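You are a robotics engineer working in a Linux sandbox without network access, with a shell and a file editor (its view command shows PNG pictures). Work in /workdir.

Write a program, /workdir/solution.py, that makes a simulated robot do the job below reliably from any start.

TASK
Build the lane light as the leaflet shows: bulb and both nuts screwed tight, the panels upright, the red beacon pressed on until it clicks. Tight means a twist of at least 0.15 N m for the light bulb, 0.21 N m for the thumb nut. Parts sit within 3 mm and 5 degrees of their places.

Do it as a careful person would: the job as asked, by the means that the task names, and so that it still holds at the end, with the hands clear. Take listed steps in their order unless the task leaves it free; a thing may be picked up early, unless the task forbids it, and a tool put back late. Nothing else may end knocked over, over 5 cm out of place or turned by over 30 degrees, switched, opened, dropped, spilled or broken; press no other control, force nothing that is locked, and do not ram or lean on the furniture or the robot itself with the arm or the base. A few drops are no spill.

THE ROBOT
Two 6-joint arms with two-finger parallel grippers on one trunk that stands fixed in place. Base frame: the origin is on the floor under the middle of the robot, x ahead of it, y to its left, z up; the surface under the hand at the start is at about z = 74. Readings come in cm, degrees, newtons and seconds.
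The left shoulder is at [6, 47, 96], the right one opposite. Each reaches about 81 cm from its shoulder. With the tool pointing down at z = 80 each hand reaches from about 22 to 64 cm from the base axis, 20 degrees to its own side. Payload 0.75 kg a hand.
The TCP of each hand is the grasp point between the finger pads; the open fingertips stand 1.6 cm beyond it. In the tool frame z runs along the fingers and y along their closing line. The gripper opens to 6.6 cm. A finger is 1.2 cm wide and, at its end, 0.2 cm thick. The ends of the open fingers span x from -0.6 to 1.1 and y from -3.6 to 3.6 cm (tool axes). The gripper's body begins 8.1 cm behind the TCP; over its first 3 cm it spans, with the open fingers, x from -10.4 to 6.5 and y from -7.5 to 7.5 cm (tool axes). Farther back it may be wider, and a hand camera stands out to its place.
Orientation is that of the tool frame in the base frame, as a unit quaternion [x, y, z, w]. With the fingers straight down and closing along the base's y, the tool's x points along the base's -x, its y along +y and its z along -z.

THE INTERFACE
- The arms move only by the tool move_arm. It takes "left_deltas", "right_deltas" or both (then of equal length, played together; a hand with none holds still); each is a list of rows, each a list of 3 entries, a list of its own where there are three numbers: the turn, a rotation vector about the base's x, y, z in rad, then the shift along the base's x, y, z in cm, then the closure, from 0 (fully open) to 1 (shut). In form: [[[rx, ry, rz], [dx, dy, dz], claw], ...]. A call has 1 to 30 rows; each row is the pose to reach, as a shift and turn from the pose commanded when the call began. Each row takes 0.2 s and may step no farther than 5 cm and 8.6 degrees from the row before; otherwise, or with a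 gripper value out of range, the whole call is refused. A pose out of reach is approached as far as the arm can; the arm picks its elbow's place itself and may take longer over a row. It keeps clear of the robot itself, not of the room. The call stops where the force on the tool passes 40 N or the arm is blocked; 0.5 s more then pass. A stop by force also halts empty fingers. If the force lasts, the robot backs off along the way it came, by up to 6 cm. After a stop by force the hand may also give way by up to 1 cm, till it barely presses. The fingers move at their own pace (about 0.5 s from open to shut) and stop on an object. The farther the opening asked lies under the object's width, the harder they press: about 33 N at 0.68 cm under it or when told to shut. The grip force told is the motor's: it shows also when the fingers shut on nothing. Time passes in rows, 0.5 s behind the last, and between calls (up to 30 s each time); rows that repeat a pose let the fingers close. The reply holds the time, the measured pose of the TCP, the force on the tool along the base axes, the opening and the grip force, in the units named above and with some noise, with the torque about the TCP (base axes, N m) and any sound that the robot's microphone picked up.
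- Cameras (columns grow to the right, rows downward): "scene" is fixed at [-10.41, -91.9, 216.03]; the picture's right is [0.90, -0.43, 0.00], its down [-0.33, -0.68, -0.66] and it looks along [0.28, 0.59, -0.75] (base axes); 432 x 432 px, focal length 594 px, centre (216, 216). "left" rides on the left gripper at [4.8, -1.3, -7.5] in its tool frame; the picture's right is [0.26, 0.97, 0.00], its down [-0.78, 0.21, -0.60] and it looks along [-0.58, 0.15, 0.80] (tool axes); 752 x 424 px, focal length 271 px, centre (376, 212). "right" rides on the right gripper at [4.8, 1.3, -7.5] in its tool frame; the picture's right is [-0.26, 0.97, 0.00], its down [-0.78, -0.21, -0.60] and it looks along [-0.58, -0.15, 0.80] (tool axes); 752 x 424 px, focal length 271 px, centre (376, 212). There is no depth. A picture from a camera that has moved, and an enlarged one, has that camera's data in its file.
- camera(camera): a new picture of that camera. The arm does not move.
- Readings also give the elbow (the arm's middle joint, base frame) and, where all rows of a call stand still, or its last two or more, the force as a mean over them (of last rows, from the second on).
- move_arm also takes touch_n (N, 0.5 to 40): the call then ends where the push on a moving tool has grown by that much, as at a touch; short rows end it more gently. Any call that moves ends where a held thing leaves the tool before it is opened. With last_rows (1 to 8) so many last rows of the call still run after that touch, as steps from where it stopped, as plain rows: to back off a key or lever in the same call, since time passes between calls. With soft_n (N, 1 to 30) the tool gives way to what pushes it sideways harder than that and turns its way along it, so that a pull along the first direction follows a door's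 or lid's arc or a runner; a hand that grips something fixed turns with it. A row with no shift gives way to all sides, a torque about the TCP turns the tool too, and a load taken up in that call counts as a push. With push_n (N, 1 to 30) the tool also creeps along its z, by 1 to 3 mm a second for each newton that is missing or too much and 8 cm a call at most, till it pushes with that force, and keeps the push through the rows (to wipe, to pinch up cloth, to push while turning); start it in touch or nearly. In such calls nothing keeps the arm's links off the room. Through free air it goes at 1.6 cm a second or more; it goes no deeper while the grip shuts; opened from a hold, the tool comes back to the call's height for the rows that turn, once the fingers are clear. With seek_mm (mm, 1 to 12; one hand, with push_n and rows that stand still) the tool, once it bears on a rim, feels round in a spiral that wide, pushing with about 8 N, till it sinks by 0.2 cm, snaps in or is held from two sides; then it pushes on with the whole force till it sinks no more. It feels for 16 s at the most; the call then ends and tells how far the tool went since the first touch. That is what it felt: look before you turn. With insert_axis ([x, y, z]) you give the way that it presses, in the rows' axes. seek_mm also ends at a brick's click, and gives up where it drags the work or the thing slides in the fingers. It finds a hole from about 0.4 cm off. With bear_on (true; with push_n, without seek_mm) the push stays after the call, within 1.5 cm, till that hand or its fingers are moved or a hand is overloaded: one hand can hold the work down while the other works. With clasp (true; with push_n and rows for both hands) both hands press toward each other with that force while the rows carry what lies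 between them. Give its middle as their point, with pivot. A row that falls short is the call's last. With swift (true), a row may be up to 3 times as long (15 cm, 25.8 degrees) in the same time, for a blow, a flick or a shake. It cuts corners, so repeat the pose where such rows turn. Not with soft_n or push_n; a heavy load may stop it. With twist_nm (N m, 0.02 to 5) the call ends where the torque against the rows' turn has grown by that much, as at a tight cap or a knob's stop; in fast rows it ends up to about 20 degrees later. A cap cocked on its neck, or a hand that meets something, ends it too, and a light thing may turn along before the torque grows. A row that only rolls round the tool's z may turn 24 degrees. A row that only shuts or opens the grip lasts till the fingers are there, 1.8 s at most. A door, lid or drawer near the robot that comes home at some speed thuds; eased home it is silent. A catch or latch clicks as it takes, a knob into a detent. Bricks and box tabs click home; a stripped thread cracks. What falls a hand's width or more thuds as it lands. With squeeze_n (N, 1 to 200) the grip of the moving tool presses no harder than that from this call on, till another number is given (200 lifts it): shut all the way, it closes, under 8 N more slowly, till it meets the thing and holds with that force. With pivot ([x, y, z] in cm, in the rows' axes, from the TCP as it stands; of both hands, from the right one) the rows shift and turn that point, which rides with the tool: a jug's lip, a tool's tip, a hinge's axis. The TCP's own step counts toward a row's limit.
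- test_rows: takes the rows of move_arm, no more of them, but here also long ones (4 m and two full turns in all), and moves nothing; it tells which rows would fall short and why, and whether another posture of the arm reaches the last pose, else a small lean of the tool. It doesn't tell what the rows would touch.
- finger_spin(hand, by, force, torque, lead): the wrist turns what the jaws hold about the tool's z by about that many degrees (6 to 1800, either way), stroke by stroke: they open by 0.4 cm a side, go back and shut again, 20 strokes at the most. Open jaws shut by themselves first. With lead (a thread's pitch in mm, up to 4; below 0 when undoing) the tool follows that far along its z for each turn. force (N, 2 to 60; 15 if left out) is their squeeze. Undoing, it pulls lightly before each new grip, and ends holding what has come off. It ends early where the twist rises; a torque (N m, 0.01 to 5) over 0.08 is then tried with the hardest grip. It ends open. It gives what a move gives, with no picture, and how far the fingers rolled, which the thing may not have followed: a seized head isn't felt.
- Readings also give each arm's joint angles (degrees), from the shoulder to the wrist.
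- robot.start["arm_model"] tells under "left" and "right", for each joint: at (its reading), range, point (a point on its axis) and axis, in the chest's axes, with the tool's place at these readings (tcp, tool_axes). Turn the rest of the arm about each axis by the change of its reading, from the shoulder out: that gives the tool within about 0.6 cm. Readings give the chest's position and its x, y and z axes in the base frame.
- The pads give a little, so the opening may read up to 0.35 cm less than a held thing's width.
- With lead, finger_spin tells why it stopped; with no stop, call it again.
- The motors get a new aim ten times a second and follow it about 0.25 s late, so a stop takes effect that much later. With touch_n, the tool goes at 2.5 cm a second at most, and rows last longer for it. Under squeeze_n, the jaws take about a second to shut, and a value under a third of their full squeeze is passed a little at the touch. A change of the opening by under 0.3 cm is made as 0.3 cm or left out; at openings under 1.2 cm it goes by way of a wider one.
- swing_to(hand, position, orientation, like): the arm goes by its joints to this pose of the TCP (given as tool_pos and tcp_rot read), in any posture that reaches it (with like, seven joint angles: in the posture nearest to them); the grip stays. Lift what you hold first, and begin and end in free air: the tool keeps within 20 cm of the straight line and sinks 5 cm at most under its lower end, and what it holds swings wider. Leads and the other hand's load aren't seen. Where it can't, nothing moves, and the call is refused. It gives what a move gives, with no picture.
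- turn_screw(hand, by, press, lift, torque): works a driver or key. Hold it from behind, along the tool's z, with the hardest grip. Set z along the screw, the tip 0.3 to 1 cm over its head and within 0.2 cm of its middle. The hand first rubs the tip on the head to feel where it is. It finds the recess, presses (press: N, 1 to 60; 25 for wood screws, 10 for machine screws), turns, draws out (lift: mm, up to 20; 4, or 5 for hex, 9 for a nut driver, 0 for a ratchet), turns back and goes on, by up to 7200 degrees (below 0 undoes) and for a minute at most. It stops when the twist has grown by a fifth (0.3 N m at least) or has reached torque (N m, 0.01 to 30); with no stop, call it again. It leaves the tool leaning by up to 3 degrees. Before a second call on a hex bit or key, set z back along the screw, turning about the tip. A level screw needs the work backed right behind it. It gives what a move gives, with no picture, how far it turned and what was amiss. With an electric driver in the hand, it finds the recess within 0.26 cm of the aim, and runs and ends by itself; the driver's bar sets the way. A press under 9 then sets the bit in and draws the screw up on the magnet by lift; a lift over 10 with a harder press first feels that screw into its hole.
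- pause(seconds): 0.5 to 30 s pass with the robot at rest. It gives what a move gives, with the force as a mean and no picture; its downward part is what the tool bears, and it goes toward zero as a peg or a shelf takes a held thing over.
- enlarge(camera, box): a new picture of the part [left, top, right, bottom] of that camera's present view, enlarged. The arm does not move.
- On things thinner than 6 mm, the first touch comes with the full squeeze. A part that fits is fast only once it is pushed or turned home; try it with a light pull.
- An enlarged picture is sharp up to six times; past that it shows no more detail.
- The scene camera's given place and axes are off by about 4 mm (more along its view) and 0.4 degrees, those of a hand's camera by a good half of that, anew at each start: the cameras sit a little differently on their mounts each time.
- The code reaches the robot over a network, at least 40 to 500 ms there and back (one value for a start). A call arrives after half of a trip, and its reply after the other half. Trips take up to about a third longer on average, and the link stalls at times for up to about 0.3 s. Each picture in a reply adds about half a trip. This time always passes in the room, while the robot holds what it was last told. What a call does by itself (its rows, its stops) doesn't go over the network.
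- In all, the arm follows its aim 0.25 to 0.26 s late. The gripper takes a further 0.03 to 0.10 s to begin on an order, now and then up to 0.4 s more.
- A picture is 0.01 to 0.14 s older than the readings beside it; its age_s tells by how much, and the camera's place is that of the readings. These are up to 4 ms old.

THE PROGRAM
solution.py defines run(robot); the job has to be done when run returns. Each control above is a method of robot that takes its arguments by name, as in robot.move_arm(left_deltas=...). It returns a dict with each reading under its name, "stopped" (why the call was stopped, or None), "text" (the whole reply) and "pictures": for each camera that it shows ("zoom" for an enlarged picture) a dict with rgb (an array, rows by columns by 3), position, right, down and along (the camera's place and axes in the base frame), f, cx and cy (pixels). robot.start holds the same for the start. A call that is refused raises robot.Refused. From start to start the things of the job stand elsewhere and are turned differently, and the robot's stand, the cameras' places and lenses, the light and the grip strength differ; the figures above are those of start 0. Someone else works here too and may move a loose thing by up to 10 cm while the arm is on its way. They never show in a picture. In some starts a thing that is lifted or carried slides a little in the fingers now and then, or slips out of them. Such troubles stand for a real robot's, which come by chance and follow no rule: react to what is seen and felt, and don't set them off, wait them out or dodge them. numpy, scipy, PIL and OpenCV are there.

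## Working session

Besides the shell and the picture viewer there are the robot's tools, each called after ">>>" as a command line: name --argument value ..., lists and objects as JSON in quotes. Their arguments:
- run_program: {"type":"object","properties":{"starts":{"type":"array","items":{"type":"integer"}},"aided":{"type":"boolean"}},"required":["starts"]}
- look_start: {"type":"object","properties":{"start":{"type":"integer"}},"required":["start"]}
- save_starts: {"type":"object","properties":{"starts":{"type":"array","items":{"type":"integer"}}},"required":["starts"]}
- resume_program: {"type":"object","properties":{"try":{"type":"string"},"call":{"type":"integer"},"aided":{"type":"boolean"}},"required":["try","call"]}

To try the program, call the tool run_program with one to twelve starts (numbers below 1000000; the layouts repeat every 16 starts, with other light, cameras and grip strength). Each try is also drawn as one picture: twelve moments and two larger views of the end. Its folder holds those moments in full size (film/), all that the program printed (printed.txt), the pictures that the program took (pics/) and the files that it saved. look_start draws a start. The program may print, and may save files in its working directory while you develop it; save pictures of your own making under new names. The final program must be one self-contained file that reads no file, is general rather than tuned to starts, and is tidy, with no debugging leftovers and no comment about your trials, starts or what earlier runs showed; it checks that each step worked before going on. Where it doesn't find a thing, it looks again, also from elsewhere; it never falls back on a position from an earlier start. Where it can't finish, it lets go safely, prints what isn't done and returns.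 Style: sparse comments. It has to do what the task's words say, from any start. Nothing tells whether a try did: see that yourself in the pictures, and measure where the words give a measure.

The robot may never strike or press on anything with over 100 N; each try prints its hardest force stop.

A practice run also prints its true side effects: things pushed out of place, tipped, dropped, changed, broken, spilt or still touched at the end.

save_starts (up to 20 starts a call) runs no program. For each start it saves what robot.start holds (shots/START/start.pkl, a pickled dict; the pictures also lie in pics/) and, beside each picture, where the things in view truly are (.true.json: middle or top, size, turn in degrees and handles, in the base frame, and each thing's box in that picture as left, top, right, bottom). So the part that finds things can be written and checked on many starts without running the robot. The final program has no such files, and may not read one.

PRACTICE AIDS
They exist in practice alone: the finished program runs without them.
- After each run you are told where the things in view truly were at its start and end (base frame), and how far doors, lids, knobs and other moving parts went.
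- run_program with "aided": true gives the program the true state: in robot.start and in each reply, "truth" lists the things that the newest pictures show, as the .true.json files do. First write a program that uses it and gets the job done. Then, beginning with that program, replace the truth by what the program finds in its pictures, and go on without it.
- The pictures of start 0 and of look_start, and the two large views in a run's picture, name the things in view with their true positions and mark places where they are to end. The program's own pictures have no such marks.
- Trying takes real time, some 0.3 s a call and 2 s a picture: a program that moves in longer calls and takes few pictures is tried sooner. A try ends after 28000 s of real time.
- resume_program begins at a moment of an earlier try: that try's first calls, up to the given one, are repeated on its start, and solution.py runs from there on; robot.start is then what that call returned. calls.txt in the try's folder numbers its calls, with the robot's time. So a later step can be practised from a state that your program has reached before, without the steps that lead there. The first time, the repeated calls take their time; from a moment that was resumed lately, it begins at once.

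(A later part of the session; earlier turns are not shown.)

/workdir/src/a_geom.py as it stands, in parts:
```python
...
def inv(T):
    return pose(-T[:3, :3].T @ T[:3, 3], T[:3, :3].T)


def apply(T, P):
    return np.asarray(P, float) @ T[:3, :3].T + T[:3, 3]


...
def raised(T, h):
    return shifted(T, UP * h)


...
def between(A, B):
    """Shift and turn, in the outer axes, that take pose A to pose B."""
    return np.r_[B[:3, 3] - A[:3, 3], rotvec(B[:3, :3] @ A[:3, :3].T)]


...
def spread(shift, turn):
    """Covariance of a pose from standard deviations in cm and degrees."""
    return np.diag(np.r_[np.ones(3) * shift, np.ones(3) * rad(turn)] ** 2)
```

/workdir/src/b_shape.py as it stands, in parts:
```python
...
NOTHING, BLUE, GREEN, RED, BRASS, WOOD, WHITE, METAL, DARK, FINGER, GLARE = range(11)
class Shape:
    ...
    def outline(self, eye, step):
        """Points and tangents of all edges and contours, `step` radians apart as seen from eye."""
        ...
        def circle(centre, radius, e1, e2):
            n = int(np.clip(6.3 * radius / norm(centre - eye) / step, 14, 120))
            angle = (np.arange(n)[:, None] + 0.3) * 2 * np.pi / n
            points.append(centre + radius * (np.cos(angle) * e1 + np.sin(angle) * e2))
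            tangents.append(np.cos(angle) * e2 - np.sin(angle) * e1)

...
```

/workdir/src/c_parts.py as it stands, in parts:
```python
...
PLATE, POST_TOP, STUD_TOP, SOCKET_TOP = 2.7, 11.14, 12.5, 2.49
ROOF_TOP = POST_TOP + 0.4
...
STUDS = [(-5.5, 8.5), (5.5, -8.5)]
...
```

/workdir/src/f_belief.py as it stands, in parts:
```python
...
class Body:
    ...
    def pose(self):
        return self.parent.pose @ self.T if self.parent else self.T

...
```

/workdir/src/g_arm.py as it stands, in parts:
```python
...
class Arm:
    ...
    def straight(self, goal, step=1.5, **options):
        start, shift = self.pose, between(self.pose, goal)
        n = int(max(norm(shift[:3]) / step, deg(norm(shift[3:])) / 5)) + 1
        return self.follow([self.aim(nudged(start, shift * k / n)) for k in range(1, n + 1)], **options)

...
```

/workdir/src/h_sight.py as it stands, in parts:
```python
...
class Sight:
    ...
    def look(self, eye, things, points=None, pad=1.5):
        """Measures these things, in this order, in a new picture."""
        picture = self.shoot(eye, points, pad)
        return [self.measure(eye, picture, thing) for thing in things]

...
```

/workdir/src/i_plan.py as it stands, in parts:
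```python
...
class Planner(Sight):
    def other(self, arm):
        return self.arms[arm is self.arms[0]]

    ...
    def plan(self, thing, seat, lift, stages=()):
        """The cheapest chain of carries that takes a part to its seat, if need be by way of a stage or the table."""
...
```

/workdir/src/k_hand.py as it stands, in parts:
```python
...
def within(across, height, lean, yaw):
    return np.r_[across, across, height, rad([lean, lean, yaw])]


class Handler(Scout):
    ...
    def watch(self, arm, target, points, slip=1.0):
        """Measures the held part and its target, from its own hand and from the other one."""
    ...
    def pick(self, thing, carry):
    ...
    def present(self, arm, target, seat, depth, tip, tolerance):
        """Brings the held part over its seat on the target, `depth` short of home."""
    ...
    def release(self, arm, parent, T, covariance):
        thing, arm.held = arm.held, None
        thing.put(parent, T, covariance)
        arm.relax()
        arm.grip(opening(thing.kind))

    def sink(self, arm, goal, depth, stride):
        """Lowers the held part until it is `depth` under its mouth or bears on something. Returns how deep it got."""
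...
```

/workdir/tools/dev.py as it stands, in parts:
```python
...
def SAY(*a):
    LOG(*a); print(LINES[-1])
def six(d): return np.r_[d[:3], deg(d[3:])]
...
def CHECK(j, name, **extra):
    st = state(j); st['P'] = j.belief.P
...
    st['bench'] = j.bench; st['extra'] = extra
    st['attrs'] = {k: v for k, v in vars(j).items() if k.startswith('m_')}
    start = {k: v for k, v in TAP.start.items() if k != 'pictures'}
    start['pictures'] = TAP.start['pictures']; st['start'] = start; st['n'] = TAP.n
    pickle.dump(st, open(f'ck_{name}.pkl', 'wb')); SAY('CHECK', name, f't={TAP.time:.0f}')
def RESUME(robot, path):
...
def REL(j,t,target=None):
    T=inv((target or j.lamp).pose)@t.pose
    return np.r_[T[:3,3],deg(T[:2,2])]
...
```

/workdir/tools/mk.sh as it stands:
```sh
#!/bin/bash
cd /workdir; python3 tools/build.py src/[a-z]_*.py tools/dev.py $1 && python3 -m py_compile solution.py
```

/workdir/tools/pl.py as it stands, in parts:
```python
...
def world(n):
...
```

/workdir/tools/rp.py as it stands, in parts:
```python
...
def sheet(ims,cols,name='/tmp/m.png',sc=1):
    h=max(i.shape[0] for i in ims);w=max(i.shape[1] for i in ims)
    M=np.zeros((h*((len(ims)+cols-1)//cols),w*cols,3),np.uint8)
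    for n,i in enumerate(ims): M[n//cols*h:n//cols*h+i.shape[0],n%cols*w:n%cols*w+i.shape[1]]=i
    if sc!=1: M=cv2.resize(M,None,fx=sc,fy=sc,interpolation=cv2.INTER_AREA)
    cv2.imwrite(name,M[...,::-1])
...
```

```bash
cd /workdir; cat tools/dev.py tools/rp.py tools/v.py tools/pl.py tools/build.py; ls /tmp/x*.py; cat /tmp/x7.py; ls runs shots
```

```text
# ---- development only: tracing, overlays, checkpoints
import pickle, time, os, sys
np.set_printoptions(precision=2, suppress=True, linewidth=200)
class Tap:
    def __init__(s, robot):
        s._r = robot; s.start = robot.start; s.Refused = robot.Refused; s.n = 0; s.log = []; s.time = 0; s.truth = {}
    def __getattr__(s, name):
        if name.startswith('_'): raise AttributeError(name)
        def call(**k):
            r = getattr(s._r, name)(**k); s.n += 1; s.time = r.get('time', s.time)
            s.log.append((s.n, name, k, {a: b for a, b in r.items() if a != 'pictures'}))
            t = r.get('text', '')
            extra = [l for l in t.split('\n') if l and not l.startswith(('left', 'right', 'time', 'chest'))]
            if name not in ('camera', 'enlarge') and (r.get('stopped') or extra): LOG('   !!', name, r.get('stopped'), extra)
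            return r
        return call
TAP = None; LINES = []
def LOG(*a):
    LINES.append(f'[{TAP.n if TAP else 0}] ' + ' '.join(f'{x:.2f}' if isinstance(x, float) else str(x) for x in a))
def SAY(*a):
    LOG(*a); print(LINES[-1])
def six(d): return np.r_[d[:3], deg(d[3:])]
def overlay(pic, shape, T, others, im=None):
    if im is None: im = np.clip(pic.rgb * 1.25, 0, 255).astype(np.uint8).copy()
    e = Edges(pic, shape, T, others)
    if len(e.points) > 3:
        e.search(T, 3); r, w, _ = e.misfit(T, 1)
        for uv, a, b in zip(e.uv, r, w):
            cv2.circle(im, tuple(((uv - .5) * 16).astype(int).tolist()), 16, (0, 255, 0) if abs(a) < 1.3 and b > .02 else (255, 0, 0), -1, cv2.LINE_AA, 4)
    return im
_shoot, _match, _measure, _find = Sight.shoot, Sight.match, Sight.measure, Sight.find
def shoot(self, eye, *a, **k):
    p = _shoot(self, eye, *a, **k)
    if p is not None: p.n = TAP.n; p.im = None; p.name = eye.name
    return p
def state(self):
    return dict(P=self.belief.P.astype(np.float32), arms=[(a.q, a.errors, a.gap, a.eye.T, a.eye.gains) for a in self.arms], scene=(self.scene.T, self.scene.gains),
                things=[(t.known, t.fitted, None if t.parent is None else self.belief.members.index(t.parent), t.T) for t in self.things])
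STATES = {}
def measure(self, eye, picture, thing):
    if picture is None: return _measure(self, eye, picture, thing)
    STATES.setdefault(picture.n, state(self))
    before = relative(eye, thing)[0]; t = time.process_time()
    f = _measure(self, eye, picture, thing)
    LOG('    see', eye.name, thing.kind.name, 'ok' if f.good else 'NO', f'{f.count}/{f.shown}', six(twice(eye.pose[:3, :3]) @ between(before, f.T)), f'{time.process_time() - t:.1f}s')
    picture.im = overlay(picture, thing.kind.shape, f.T, self.blockers(eye, thing), picture.im)
    cv2.imwrite(f'v{picture.n:04d}_{eye.name}.jpg', picture.im[..., ::-1], [1, 85])
    return f
def find(self, eye, picture, thing, *a, **k):
    STATES.setdefault(picture.n, state(self)); t = time.process_time(); n = TAP.n
    ok = _find(self, eye, picture, thing, *a, **k)
    LOG('  find', eye.name, thing.kind.name, ok, f'{TAP.n - n} pics {time.process_time() - t:.1f}s', thing.pose[:3, 3] if ok else '', yaw_of(thing.pose) if ok else '')
    return ok
Sight.shoot, Sight.measure, Sight.find = shoot, measure, find
def CHECK(j, name, **extra):
    st = state(j); st['P'] = j.belief.P
    st['more'] = [(a.command, a.claw, a.eye.mount, None if a.held is None else j.things.index(a.held), a in j.parked) for a in j.arms]
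    st['bench'] = j.bench; st['extra'] = extra
    st['attrs'] = {k: v for k, v in vars(j).items() if k.startswith('m_')}
    start = {k: v for k, v in TAP.start.items() if k != 'pictures'}
    start['pictures'] = TAP.start['pictures']; st['start'] = start; st['n'] = TAP.n
    pickle.dump(st, open(f'ck_{name}.pkl', 'wb')); SAY('CHECK', name, f't={TAP.time:.0f}')
def RESUME(robot, path):
    st = pickle.load(open('/workdir/runs/' + path, 'rb')); now = robot.start
    robot.start = st['start']; robot.n = st['n']; j = Job(robot); j.belief.P = st['P']; j.bench = st['bench']
    for a, (q, e, gap, T, g), (sl, cl, rd, held, parked) in zip(j.arms, st['arms'], st['more']):
        a.q, a.errors, a.gap, a.eye.T, a.eye.gains, a.command, a.claw, a.eye.mount = q, e, gap, T, g, sl, cl, rd; a.absorb(0)
        if np.abs(sl - q).max() > 9: a.command = a.holding(q) + sl
        a.held = None if held is None else j.things[held]
        if parked: j.parked.add(a)
    j.scene.T, j.scene.gains = st['scene']
    for t, (k, f, p, T) in zip(j.things, st['things']): t.known, t.fitted, t.parent, t.T = k, f, None if p is None else j.belief.members[p], T
    vars(j).update(st['attrs'])
    return j, st['extra']
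_straight, _settle, _grip, _send = Arm.straight, Arm.settle, Arm.grip, Arm.send
def straight(self, goal, *a, **k):
    r = _straight(self, goal, *a, **k); LOG('  straight', self.name, six(between(goal, self.pose)), 'F', self.force); return r
def settle(self, goal, point, *a, **k):
    n = TAP.n; e = lambda: six(between(goal @ pose(point), self.pose @ pose(point))); b = e()
    r = _settle(self, goal, point, *a, **k); LOG('  settle', self.name, r, TAP.n - n, b, '->', e()); return r
def grip(self, *a, **k):
    r = _grip(self, *a, **k); LOG('  grip', self.name, a, 'gap', self.gap, r[self.name + '_grip_force']); return r
Arm.straight, Arm.settle, Arm.grip = straight, settle, grip
def SHOT(j, eye, points=None, pad=2.):
    return j.shoot(eye, points, pad)
def SHOW(c): return ' + '.join(f"{k.arm.name} tilt{deg(np.arccos(-k.grasp[2,2])):.0f} ({k.cost:.1f}) ->{k.site[:3,3].round()}" for k in c) if c else None
def traced(body):
    def run(robot):
        global TAP
        TAP = Tap(robot); t = time.time()
        try: body(TAP)
        except Exception:
            import traceback; SAY(traceback.format_exc()[-900:])
        finally:
            LOG('end: sim', TAP.time, 'real', time.time() - t, 'cpu', time.process_time())
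            open('log.txt', 'w').write('\n'.join(LINES) + '\n')
            pickle.dump((TAP.log, STATES, {k: v for k, v in robot.start.items()}), open('log.pkl', 'wb'))
    return run
def REL(j,t,target=None):
    T=inv((target or j.lamp).pose)@t.pose
    return np.r_[T[:3,3],deg(T[:2,2])]
def TXT(r): return [l for l in r["text"].split("\n") if l and not l.startswith(("left","right","time","chest","stopped"))]
import sys,pickle,json,glob,os,time
sys.path.insert(0,'/workdir/src')
exec('from '+sorted(os.path.basename(f)[:-3] for f in glob.glob('/workdir/src/?_*.py'))[-1]+' import *')
np.set_printoptions(precision=2,suppress=True,linewidth=200)
def six(d): return np.r_[d[:3], deg(d[3:])]
def sheet(ims,cols,name='/tmp/m.png',sc=1):
    h=max(i.shape[0] for i in ims);w=max(i.shape[1] for i in ims)
    M=np.zeros((h*((len(ims)+cols-1)//cols),w*cols,3),np.uint8)
    for n,i in enumerate(ims): M[n//cols*h:n//cols*h+i.shape[0],n%cols*w:n%cols*w+i.shape[1]]=i
    if sc!=1: M=cv2.resize(M,None,fx=sc,fy=sc,interpolation=cv2.INTER_AREA)
    cv2.imwrite(name,M[...,::-1])
def overlay(pic, shape, T, others=(), im=None):
    if im is None: im = np.clip(pic.rgb * 1.25, 0, 255).astype(np.uint8).copy()
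    e = Edges(pic, shape, T, others)
    if len(e.points) > 3:
        e.search(T, 3); r, w, _ = e.misfit(T, 1)
        for uv, a, b in zip(e.uv, r, w):
            cv2.circle(im, tuple(((uv - .5) * 16).astype(int).tolist()), 16, (0, 255, 0) if abs(a) < 1.3 and b > .02 else (255, 0, 0), -1, cv2.LINE_AA, 4)
    return im
def wire(pic,bodies,im,col=(255,255,0)):
    for shape,T in bodies:
        for m,h in zip(shape.middles,shape.halves):
            C=np.array(list(itertools.product((-1,1),repeat=3)));P=apply(T,m+h*C)
            if P[:,2].min()<2: continue
            uv=pic.pixel(P)
            for i in range(8):
                for k in range(i):
                    if (C[i]!=C[k]).sum()==1: cv2.line(im,tuple(uv[i].astype(int).tolist()),tuple(uv[k].astype(int).tolist()),col,1,cv2.LINE_AA)
    return im
class Run:
    def __init__(s,name):
        s.d=glob.glob('/workdir/runs/'+name.replace('/','*_start'))[-1]
        s.log,s.states,s.start=pickle.load(open(s.d+'/log.pkl','rb'))
        fs=sorted((f for f in glob.glob(s.d+'/pics/*.png') if not os.path.basename(f).startswith('000_')),key=lambda f:int(os.path.basename(f).split('_')[0]))
        ns=[l[0] for l in s.log if l[1] in('camera','enlarge')]
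        assert len(fs)>=len(ns),(len(fs),len(ns))
        s.files=dict(zip(ns,fs[len(fs)-len(ns):]));s.calls={l[0]:l for l in s.log}
    def origin(s):
        class F: start=s.start if 'arm_model' in s.start and len(s.start.get('pictures',()))==3 else pickle.load(open(glob.glob(s.d+'/ck_*.pkl')[0],'rb'))['start']
        return F
    def data(s,n):
        f=s.files[n];p={k:np.array(v) for k,v in json.load(open(f[:-3]+'json')).items()};p['rgb']=cv2.imread(f)[...,::-1].copy();return p
    def at(s,n):
        j=Job(s.origin());st=s.states[max(k for k in s.states if k<=n)]
        N=len(st['P']);j.belief.P=st['P'].astype(float)
        for a,(q,e,gap,T,g) in zip(j.arms,st['arms']): a.q,a.errors,a.gap,a.eye.T,a.eye.gains=q,e,gap,T,g;a.absorb(0)
        j.scene.T,j.scene.gains=st['scene']
        for t,(k,f,p,T) in zip(j.things,st['things']): t.known,t.fitted,t.parent,t.T=k,f,None if p is None else j.belief.members[p],T
        eye={'scene':j.scene,'left':j.arms[0].eye,'right':j.arms[1].eye}[s.calls[n][2]['camera']]
        return j,eye,Picture(s.data(n),eye.gains)
#!/usr/bin/env python3
# usage: v.py run n a-b nr ... (overlay if present, else raw picture); env S=scale
import sys;sys.path.insert(0,'/workdir/tools')
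from rp import *
R=Run(sys.argv[1]);d=R.d;ims=[];ns=[]
for a in sys.argv[2:]:
    if '-' in a: x,y=map(int,a.split('-'));ns+=[str(i) for i in range(x,y+1)]
    else: ns.append(a)
for n in ns:
    raw=n.endswith('r');n=int(n.rstrip('r'))
    if n not in R.files: continue
    f=([] if raw else glob.glob(f'{d}/v{n:04d}_*.jpg')) or [R.files[n]]
    im=cv2.imread(f[0]);cv2.putText(im,f"{n} {R.calls[n][2]['camera']}",(4,18),0,.7,(255,0,255),2);ims.append(im)
W=int(os.environ.get('W',1940));sc=float(os.environ.get('S',1));rows=[[]]
for im in ims:
    im=cv2.resize(im,None,fx=sc,fy=sc,interpolation=cv2.INTER_AREA if sc<1 else cv2.INTER_CUBIC)
    if sum(i.shape[1] for i in rows[-1])+im.shape[1]>W: rows.append([])
    rows[-1].append(im)
h=max(i.shape[0] for r in rows for i in r);M=np.zeros((h*len(rows),max(sum(i.shape[1] for i in r) for r in rows),3),np.uint8)
for k,r in enumerate(rows):
    x=0
    for i in r: M[k*h:k*h+i.shape[0],x:x+i.shape[1]]=i;x+=i.shape[1]
cv2.imwrite('/tmp/m.png',M)
import sys;sys.path.insert(0,'/workdir/tools')
from rp import *
C={0:(46.8,20.5),1:(52,16),2:(51.6,7),3:(46.3,-5.9),4:(47,10.3),5:(52,15),6:(52,16),7:(41.2,26.6),8:(42,11),9:(52,15),10:(47,14),11:(52,1),12:(47,17),13:(42,6),14:(47,12),15:(51.4,18.8)}
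class Fake:
    def __init__(s,n): s.start=pickle.load(open(f'/workdir/shots/{n}/start.pkl','rb'))
def truth(n):
    out={}
    for f in glob.glob(f'/workdir/shots/{n}/pics/*.true.json'):
        for t in json.load(open(f))['things']: out[(t['name'],tuple(t['centre']))]=t
    return list(out.values())
def world(n):
    j=Job(Fake(n));j.lamp.lay(LAMP.resting(*C[n],0));nuts=list(j.nuts)
    for t in truth(n):
        x,y,_=t['centre'];nm=t['name']
        if nm=='lamp roof': j.roof.lay(ROOF.resting(x,y,t['yaw']-90))
        if nm=='light bulb': j.bulb.lay(BULB.resting(x,y,(n*67)%360))
        if nm=='thumb nut': nuts.pop().lay(NUT.resting(x,y,0))
        if nm=='red beacon': j.beacon.lay(BEACON.resting(x,y,0))
        if nm=='bulb holder': j.holder.lay(HOLDER.resting(x,y,t['yaw']))
        if nm=='panel rack':
            j.rack.lay(RACK.resting(x,y,t['yaw']))
            for part,yy in zip(j.panels,SLOTS): part.put(j.rack,yy,np.zeros((6,6)));part.known=True
    places=np.array([t.pose[:2,3] for t in j.things[:8] if t.known]);j.bench=places.min(0)-1,places.max(0)
    return j
def show(c):
    if c is None: return 'NONE'
    return ' + '.join(f"{k.arm.name[0]} tilt{deg(np.arccos(-k.grasp[2,2])):.0f} ({k.cost:.1f})"+(f" ->{k.site[:2,3].round()}" if k is not c[-1] else '') for k in c)
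if __name__=='__main__':
  for n in map(int,sys.argv[1:]):
    j=world(n);L=j.lamp.pose;print('start',n,[t.kind.name for t in j.things if not t.known])
    jobs=[(j.bulb,L@pose((0,0,0.5+GLOBE)),4,[j.holder.pose@pose((0,0,.3+GLOBE))]),
      (j.panels[0],L@pose((0,-8.38,0)),12,()),(j.panels[1],L@pose((0,8.38,0)),12,()),
      (j.panels[2],L@flat(5.38,0,90,0),12,()),(j.panels[3],L@flat(-5.38,0,90,0),12,()),
      (j.roof,L@pose((0,0,POST_TOP)),3,()),*[(k,L@pose((*xy,ROOF_TOP)),3,()) for k,xy in zip(j.nuts,STUDS)],(j.beacon,L@pose((0,0,ROOF_TOP)),4,())]
    for t,seat,lift,st in jobs:
        if not t.known: continue
        t0=time.time();c=j.plan(t,seat,lift,st);print('  ',t.kind.name,t.pose[:2,3].round(),show(c),f'{time.time()-t0:.1f}s')
        t.put(None,seat,np.zeros((6,6)))
import re,sys,glob
out=[]
for f in sys.argv[1:]:
    s=open(f).read()
    s=re.sub(r'^from [a-z]_\w+ import \*\n+','',s,flags=re.M)
    out.append(s.strip('\n')+'\n')
open('/workdir/solution.py','w').write('\n\n'.join(out))
/tmp/x1.py
/tmp/x2.py
/tmp/x3.py
/tmp/x4.py
/tmp/x5.py
/tmp/x6.py
/tmp/x7.py
/tmp/xb.py
@traced
def run(robot):
    j,ex=RESUME(robot,'016_start13/ck_panel3.pkl')
    seats=[pose((0,-8.38,.22)),pose((0,8.38,.22)),flat(5.38,0,90,.22),flat(-5.38,0,90,.22)]
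    for p,seat in zip(j.panels,seats): p.put(j.lamp,seat,spread(.03,.1))
    t=j.roof;seat=pose((0,0,POST_TOP))
    c=j.plan(t,j.lamp.pose@seat,3);SAY(SHOW(c));k=c[0];arm=k.arm
    j.pick(t,k);seat=seat@k.end;SAY('hand',six(between(inv(k.grasp),t.T)))
    goal=j.present(arm,j.lamp,seat,STUD_TOP-POST_TOP,[(*xy,0) for xy in STUDS],within(.06,.25,.7,.35))
    CHECK(j,'over',seat=seat);SAY(REL(j,t))
    SAY('sunk',j.sink(arm,goal,1.36,.6),arm.force,REL(j,t))
    j.watch(arm,j.lamp,j.outline(t),.5);SAY(REL(j,t),yaw_of(inv(j.lamp.pose)@t.pose))
    CHECK(j,'down',seat=seat)
runs:
002_start3
003_start3
004_start0
004_start1
004_start10
004_start11
004_start2
004_start3
004_start4
004_start5
004_start6
004_start7
004_start8
004_start9
005_start7
006_start2
006_start3
006_start4
007_start13
007_start4
008_start0
008_start15
009_start13
010_start13
011_start13
012_start13
012_start4
013_start13
014_start13
015_start13
016_start13
017_start13

shots:
0
1
10
11
12
13
14
15
2
3
4
5
6
7
8
9
```

```bash
cd /workdir; python3 - <<'E'
import cv2,numpy as np,glob
ims=[]
for n in range(16):
    im=cv2.imread(glob.glob(f'shots/{n}/pics/*scene.png')[0]);cv2.putText(im,str(n),(5,25),0,.9,(255,0,255),2);ims.append(im)
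M=np.vstack([np.hstack(ims[i*4:i*4+4]) for i in range(4)]);cv2.imwrite('/tmp/m.png',M)
E
ls runs/017_start13 | head -30; tail -30 runs/017_start13/log.txt; tail -3 runs/017_start13/calls.txt
```

```text
calls.txt
ck_down.pkl
ck_over.pkl
film
film.png
log.pkl
log.txt
pics
printed.txt
solution.py
v0293_right.jpg
v0295_right.jpg
v0298_right.jpg
v0311_right.jpg
v0313_right.jpg
v0316_left.jpg
v0317_right.jpg
v0318_left.jpg
v0319_scene.jpg
v0321_right.jpg
v0322_left.jpg
v0323_scene.jpg
v0327_right.jpg
v0328_left.jpg
v0329_scene.jpg
v0340_right.jpg
v0341_left.jpg
v0342_scene.jpg
v0350_right.jpg
v0351_left.jpg
[351]     see left base NO 22/38 [ 0.02 -0.   -0.   -0.    0.    0.  ] 0.6s
[351]     see left roof ok 148/227 [-0.05 -0.04  0.11 -0.37 -0.46  0.09] 0.9s
[352]     see scene base ok 26/26 [ 0.04 -0.07 -0.17 -0.01 -0.03 -0.02] 0.1s
[352]     see scene roof ok 118/123 [-0.08  0.11  0.24  0.01 -0.05 -0.06] 0.0s
[353]   settle right True 1 [ 0.01 -0.03  0.23 -1.5  -0.09  0.09] -> [ 0.02 -0.01  0.06 -0.29 -0.2   0.19]
[354]     see right roof ok 123/147 [ 0.01 -0.01  0.03 -0.43  0.03 -0.01] 0.4s
[354]     see right base NO 0/0 [0. 0. 0. 0. 0. 0.] 0.0s
[355]     see left base NO 21/38 [ 0.02 -0.01 -0.01  0.    0.    0.  ] 0.6s
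[355]     see left roof ok 161/228 [-0.04 -0.01 -0.01  0.25 -0.25 -0.12] 0.9s
[356]     see scene base ok 26/26 [ 0.03 -0.06 -0.15 -0.   -0.03 -0.02] 0.1s
[356]     see scene roof ok 121/125 [-0.05  0.08  0.2   0.04 -0.03 -0.03] 0.0s
[356] CHECK over t=529
[356] [ 0.01 -0.02 12.96 -0.24  0.42]
[357]   straight right [ 0.03 -0.03  0.6   0.22  0.16  0.01] F [ 2.1  6.8 -1.2]
[358]   straight right [ 0.02 -0.06  0.17  0.4  -0.03  0.03] F [-2.2  0.8 -1. ]
[359]   straight right [ 0.01 -0.02  0.61  0.33 -0.11  0.09] F [-0.3  4.   0.7]
[360]   straight right [ 0.   -0.03  0.54  0.25 -0.11  0.17] F [-0.8  3.6  0.5]
[361]   straight right [ 0.02 -0.03  0.62  0.27 -0.13  0.14] F [-1.6  3.5  3.5]
[362]   straight right [ 0.03 -0.03  0.72  0.34 -0.18  0.13] F [-3.5  2.   6.5]
[363]   straight right [ 0.04 -0.01  0.93  0.35 -0.34  0.25] F [-3.5 -0.1  8.6]
[363] sunk 1.13 [-3.5 -0.1  8.6] [ 0.06  0.01 11.37 -0.35 -0.34]
[364]     see right roof ok 124/140 [ 0.02 -0.01  0.01 -0.28 -0.12 -0.2 ] 0.6s
[364]     see right base NO 7/12 [-0.01  0.06 -0.02  0.02  0.02  0.05] 0.7s
[365]     see left base ok 39/54 [ 0.11  0.03 -0.07  0.04 -0.01 -0.01] 0.6s
[365]     see left roof ok 146/176 [-0.07  0.02 -0.01  0.1  -0.27 -0.01] 0.5s
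[366]     see scene base ok 21/25 [ 0.01 -0.03 -0.07 -0.03 -0.03 -0.01] 0.6s
[366]     see scene roof ok 88/104 [-0.09  0.1   0.28  0.   -0.   -0.04] 0.4s
[366] [ 0.02  0.01 11.38 -0.57 -0.1 ] 0.08
[366] CHECK down t=538
[366] end: sim 538.30 real 137.02 cpu 23.09
364 538.5 s camera
365 540.0 s enlarge
366 541.4 s enlarge
```

View /tmp/m.png

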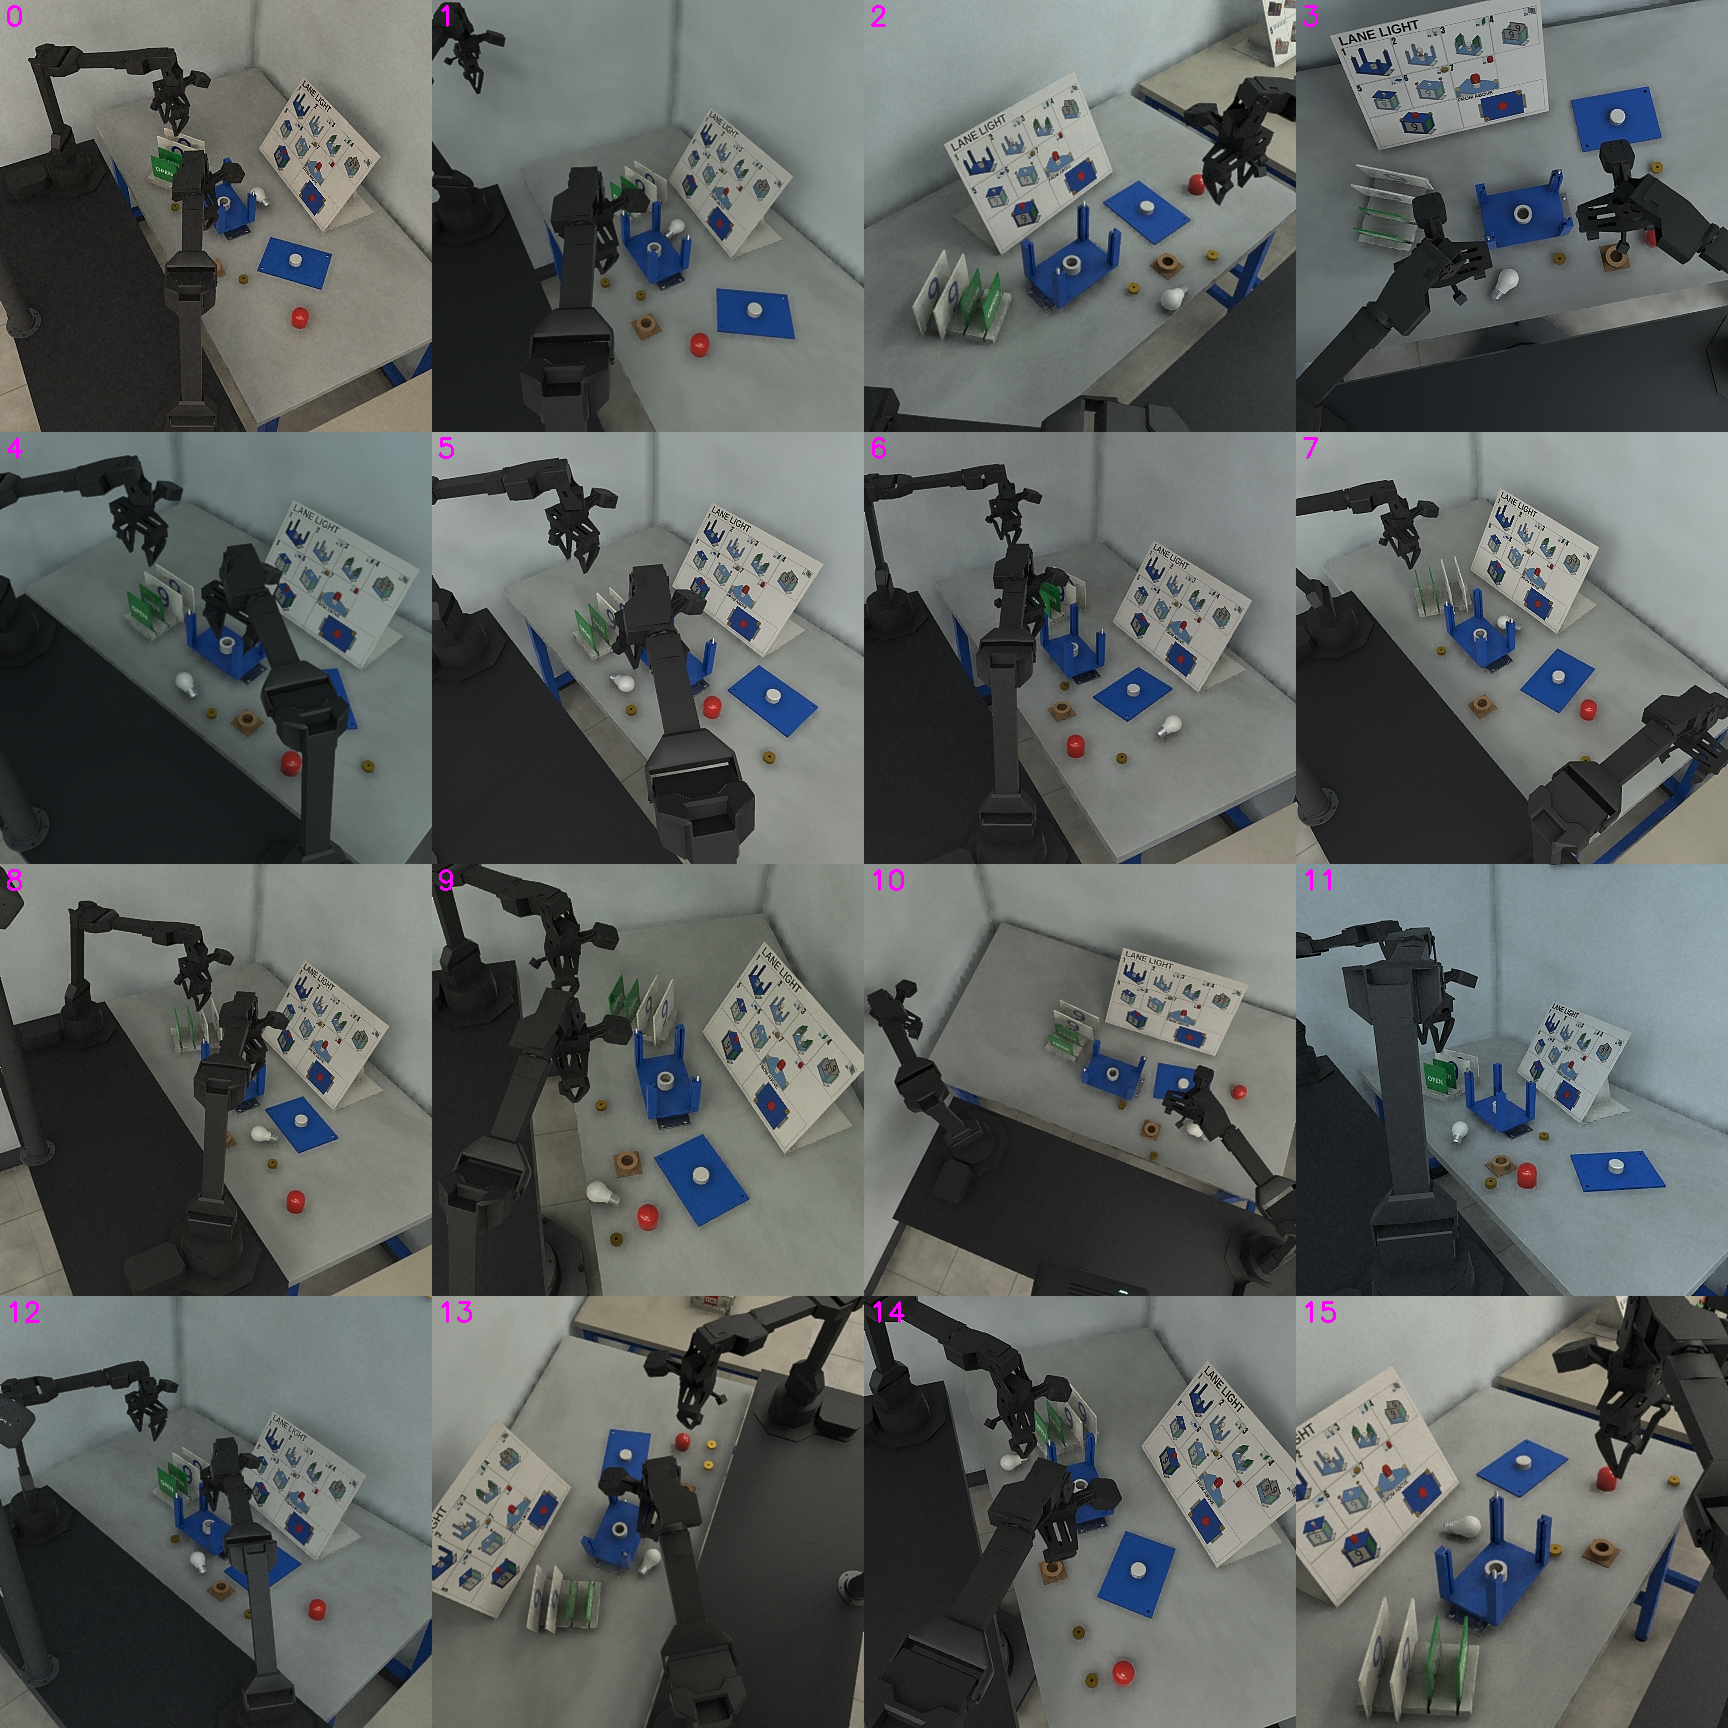

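```bash
cd /workdir; cat > /tmp/x8.py <<'E'
@traced
def run(robot):
    j,ex=RESUME(robot,'017_start13/ck_down.pkl')
    arm=j.arms[1];t=j.roof
    j.release(arm,j.lamp,inv(j.lamp.pose)@t.pose,spread(.1,.5))
    arm.straight(raised(arm.pose,6))
    for e in (arm.eye,j.arms[0].eye,j.scene): j.look(e,[j.lamp,t],j.outline(t));SAY(REL(j,t))
    t=j.nuts[0];seat=pose((*STUDS[0],ROOF_TOP+.15))
    c=j.plan(t,j.lamp.pose@seat,3);SAY(SHOW(c));k=c[0];arm=k.arm
    j.pick(t,k);seat=seat@k.end;SAY('hand',six(between(inv(k.grasp),t.T)))
    goal=j.present(arm,j.lamp,seat,STUD_TOP-ROOF_TOP-.15,[(0,0,0),(0,0,1.5),(0,0,-1)],within(.06,.25,1.5,10))
    CHECK(j,'over',seat=seat);SAY(REL(j,t))
    SAY('sunk',j.sink(arm,goal,.8,.3),arm.force,REL(j,t))
    j.watch(arm,j.lamp,j.outline(t),.5);SAY(REL(j,t))
    CHECK(j,'down',seat=seat)
    j.release(arm,j.lamp,inv(j.lamp.pose)@t.pose,spread(.1,2))
    arm.straight(raised(arm.pose,2))
    for e in (arm.eye,j.other(arm).eye,j.scene): j.look(e,[j.lamp,t],j.outline(t));SAY(REL(j,t))
    CHECK(j,'free')
E
tools/mk.sh /tmp/x8.py
```

```text
(no output)
```

>>> resume_program --try "017_start13" --call 366

```text
start 13: the program ran to its end; ended at 542 s after 3 calls; force stops 0; side effects: light lid is still touched; picture: runs/018_start13/film.png
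truly, at the start (base frame, cm): side panel middle [40.8, 25.1, 79.9], turned -73.0 degrees; number panel middle [49.4, 27.7, 79.9], turned -73.0 degrees; side panel middle [45.1, 26.4, 79.9], turned -73.0 degrees; number panel middle [53.7, 29.0, 79.9], turned -73.0 degrees; lamp roof middle [48.9, -20.3, 75.2], turned -78.0 degrees; light bulb middle [30.5, 9.1, 75.9], turned 146.0 degrees; thumb nut middle [23.9, -26.0, 74.7], turned 112.0 degrees; thumb nut middle [25.0, -33.3, 74.7], turned 106.0 degrees; red beacon middle [33.8, -30.7, 76.4], turned -69.0 degrees; bulb holder middle [28.0, -15.0, 75.0], turned -90.0 degrees; panel rack middle [47.5, 27.1, 75.0], turned -73.0 degrees
truly, at the end (base frame, cm): side panel middle [35.9, -13.6, 75.6], turned 143.0 degrees; number panel middle [46.3, 3.9, 82.4], turned -90.0 degrees; side panel middle [41.0, 12.3, 82.4], turned 0.0 degrees; number panel middle [35.6, 4.1, 82.4], turned -90.0 degrees; lamp roof middle [49.1, -18.7, 75.2], turned -79.0 degrees; light bulb middle [41.0, 4.0, 81.3], turned 18.0 degrees; thumb nut middle [23.9, -26.0, 74.7], turned 112.0 degrees; thumb nut middle [25.0, -33.3, 74.7], turned 106.0 degrees; red beacon middle [33.8, -30.7, 76.4], turned -69.0 degrees; bulb holder middle [28.0, -15.0, 75.0], turned -90.0 degrees; panel rack middle [47.5, 27.1, 75.0], turned -73.0 degrees; leaflet middle [71.6, 15.4, 87.3], turned -94.0 degrees
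[368] elf.pose)), 'F', self.force); return r
  File "solution.py", line 837, in straight
    return self.follow([self.aim(nudged(start, shift * k / n)) for k in range(1, n + 1)], **options)
           ~~~~~~~~~~~^^^^^^^^^^^^^^^^^^^^^^^^^^^^^^^^^^^^^^^^^^^^^^^^^^^^^^^^^^^^^^^^^^^^^^^^^^^^^^
  File "solution.py", line 825, in follow
    reply = self.send([self.holding(q) + lead for q, lead in rows[i:i + 30]], **options)
  File "solution.py", line 807, in send
    reply = self.robot.move_arm(**{self.name + "_deltas": rows}, **options)
  File "solution.py", line 1453, in call
    r = getattr(s._r, name)(**k); s.n += 1; s.time = r.get('time', s.time)
           ~~~~~~~~~~~~^^
Refused: row 1 steps farther than a row can; nothing moved
```

View /workdir/runs/018_start13/film.png

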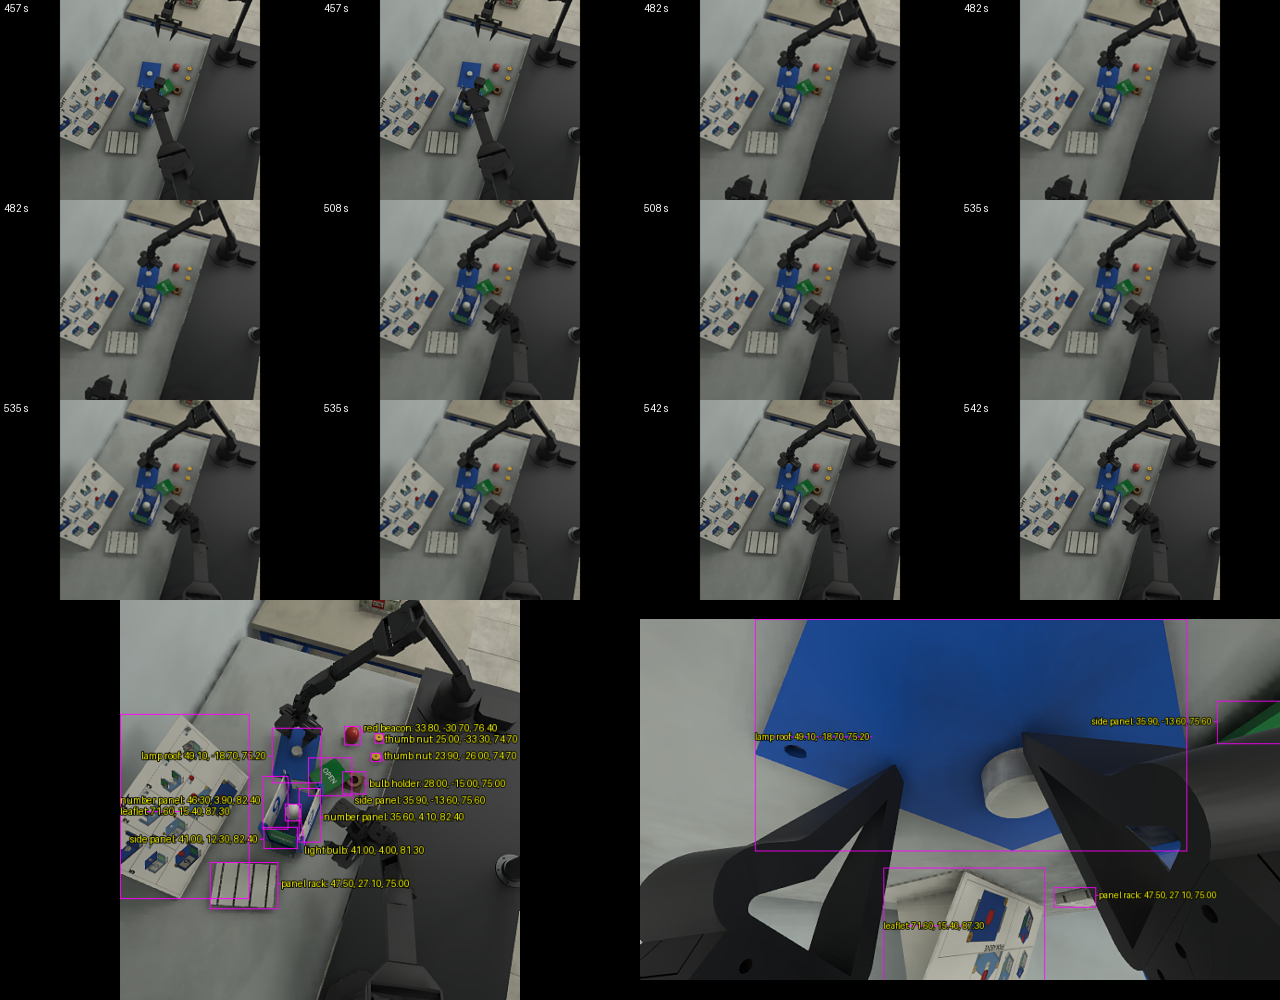

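```bash
cd /workdir; cat runs/018_start13/log.txt | head -5; diff <(head -366 runs/017_start13/calls.txt) <(head -366 runs/018_start13/calls.txt) | head -20; sed -n 288,312p runs/018_start13/calls.txt
```

```text
[368]   grip right (5.7,) gap 5.69 0.00
[368] elf.pose)), 'F', self.force); return r
  File "solution.py", line 837, in straight
    return self.follow([self.aim(nudged(start, shift * k / n)) for k in range(1, n + 1)], **options)
           ~~~~~~~~~~~^^^^^^^^^^^^^^^^^^^^^^^^^^^^^^^^^^^^^^^^^^^^^^^^^^^^^^^^^^^^^^^^^^^^^^^^^^^^^^
310,366c310,366
< 310 480.4 s move_arm
< 311 480.5 s camera
< 312 484.7 s move_arm
< 313 484.8 s camera
< 314 491.6 s move_arm
< 315 494.6 s move_arm
< 316 494.7 s enlarge
< 317 495.9 s camera
< 318 496.7 s enlarge
< 319 499.1 s enlarge
< 320 501.1 s move_arm
< 321 501.2 s camera
< 322 502.0 s enlarge
< 323 503.8 s enlarge
< 324 504.8 s move_arm
< 325 505.6 s move_arm
< 326 506.4 s move_arm
< 327 506.4 s camera
< 328 507.1 s enlarge
288 456.7 s move_arm
289 456.8 s camera
290 458.0 s enlarge
291 462.4 s move_arm
292 465.3 s move_arm
293 465.4 s camera
294 466.8 s move_arm
295 466.9 s camera
296 468.2 s move_arm
297 469.2 s move_arm
298 469.3 s camera
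299 470.3 s move_arm
300 471.1 s move_arm
301 471.9 s move_arm
302 472.8 s move_arm
303 473.6 s move_arm
304 474.4 s move_arm
305 475.3 s move_arm
306 476.0 s move_arm
307 476.9 s move_arm
308 477.7 s move_arm
309 479.1 s move_arm
310 480.5 s move_arm
311 480.6 s camera
312 481.6 s move_arm
```

```bash
cd /workdir; cat > tools/top.py <<'E'
import sys;sys.path.insert(0,'/workdir/tools')
from pl import *
K=4.4
def px(p): return (int((55-p[1])*K),int((75-p[0])*K))
def top(j,n,extra=()):
    im=np.full((int(60*K),int(105*K),3),235,np.uint8)
    cv2.rectangle(im,px(j.bench[0]),px(j.bench[1]),(180,180,180),1)
    for a in j.arms:
        for r in (56,72): cv2.circle(im,px(a.chain.shoulder),int(r*K),(200,170,200),1)
    col={BLUE:(0,0,255),GREEN:(0,160,0),RED:(255,0,0),BRASS:(200,160,0),WOOD:(150,90,40),WHITE:(90,90,90)}
    for k,T,c in [(t.kind,t.pose,col[t.kind.paint]) for t in j.things if t.known]+[(k,T,(255,0,255)) for k,T in extra]:
        P=apply(T,k.shape.corners);cv2.polylines(im,[cv2.convexHull(np.array([px(p) for p in P]))],True,c,1)
    cv2.putText(im,str(n),(4,20),0,.7,(0,0,0),2);cv2.rectangle(im,(0,0),im.shape[1::-1],(0,0,0),1)
    return im
if __name__=='__main__': sheet([top(world(n),n) for n in range(16)],4)
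E
python3 tools/top.py
```

```text
(no output)
```

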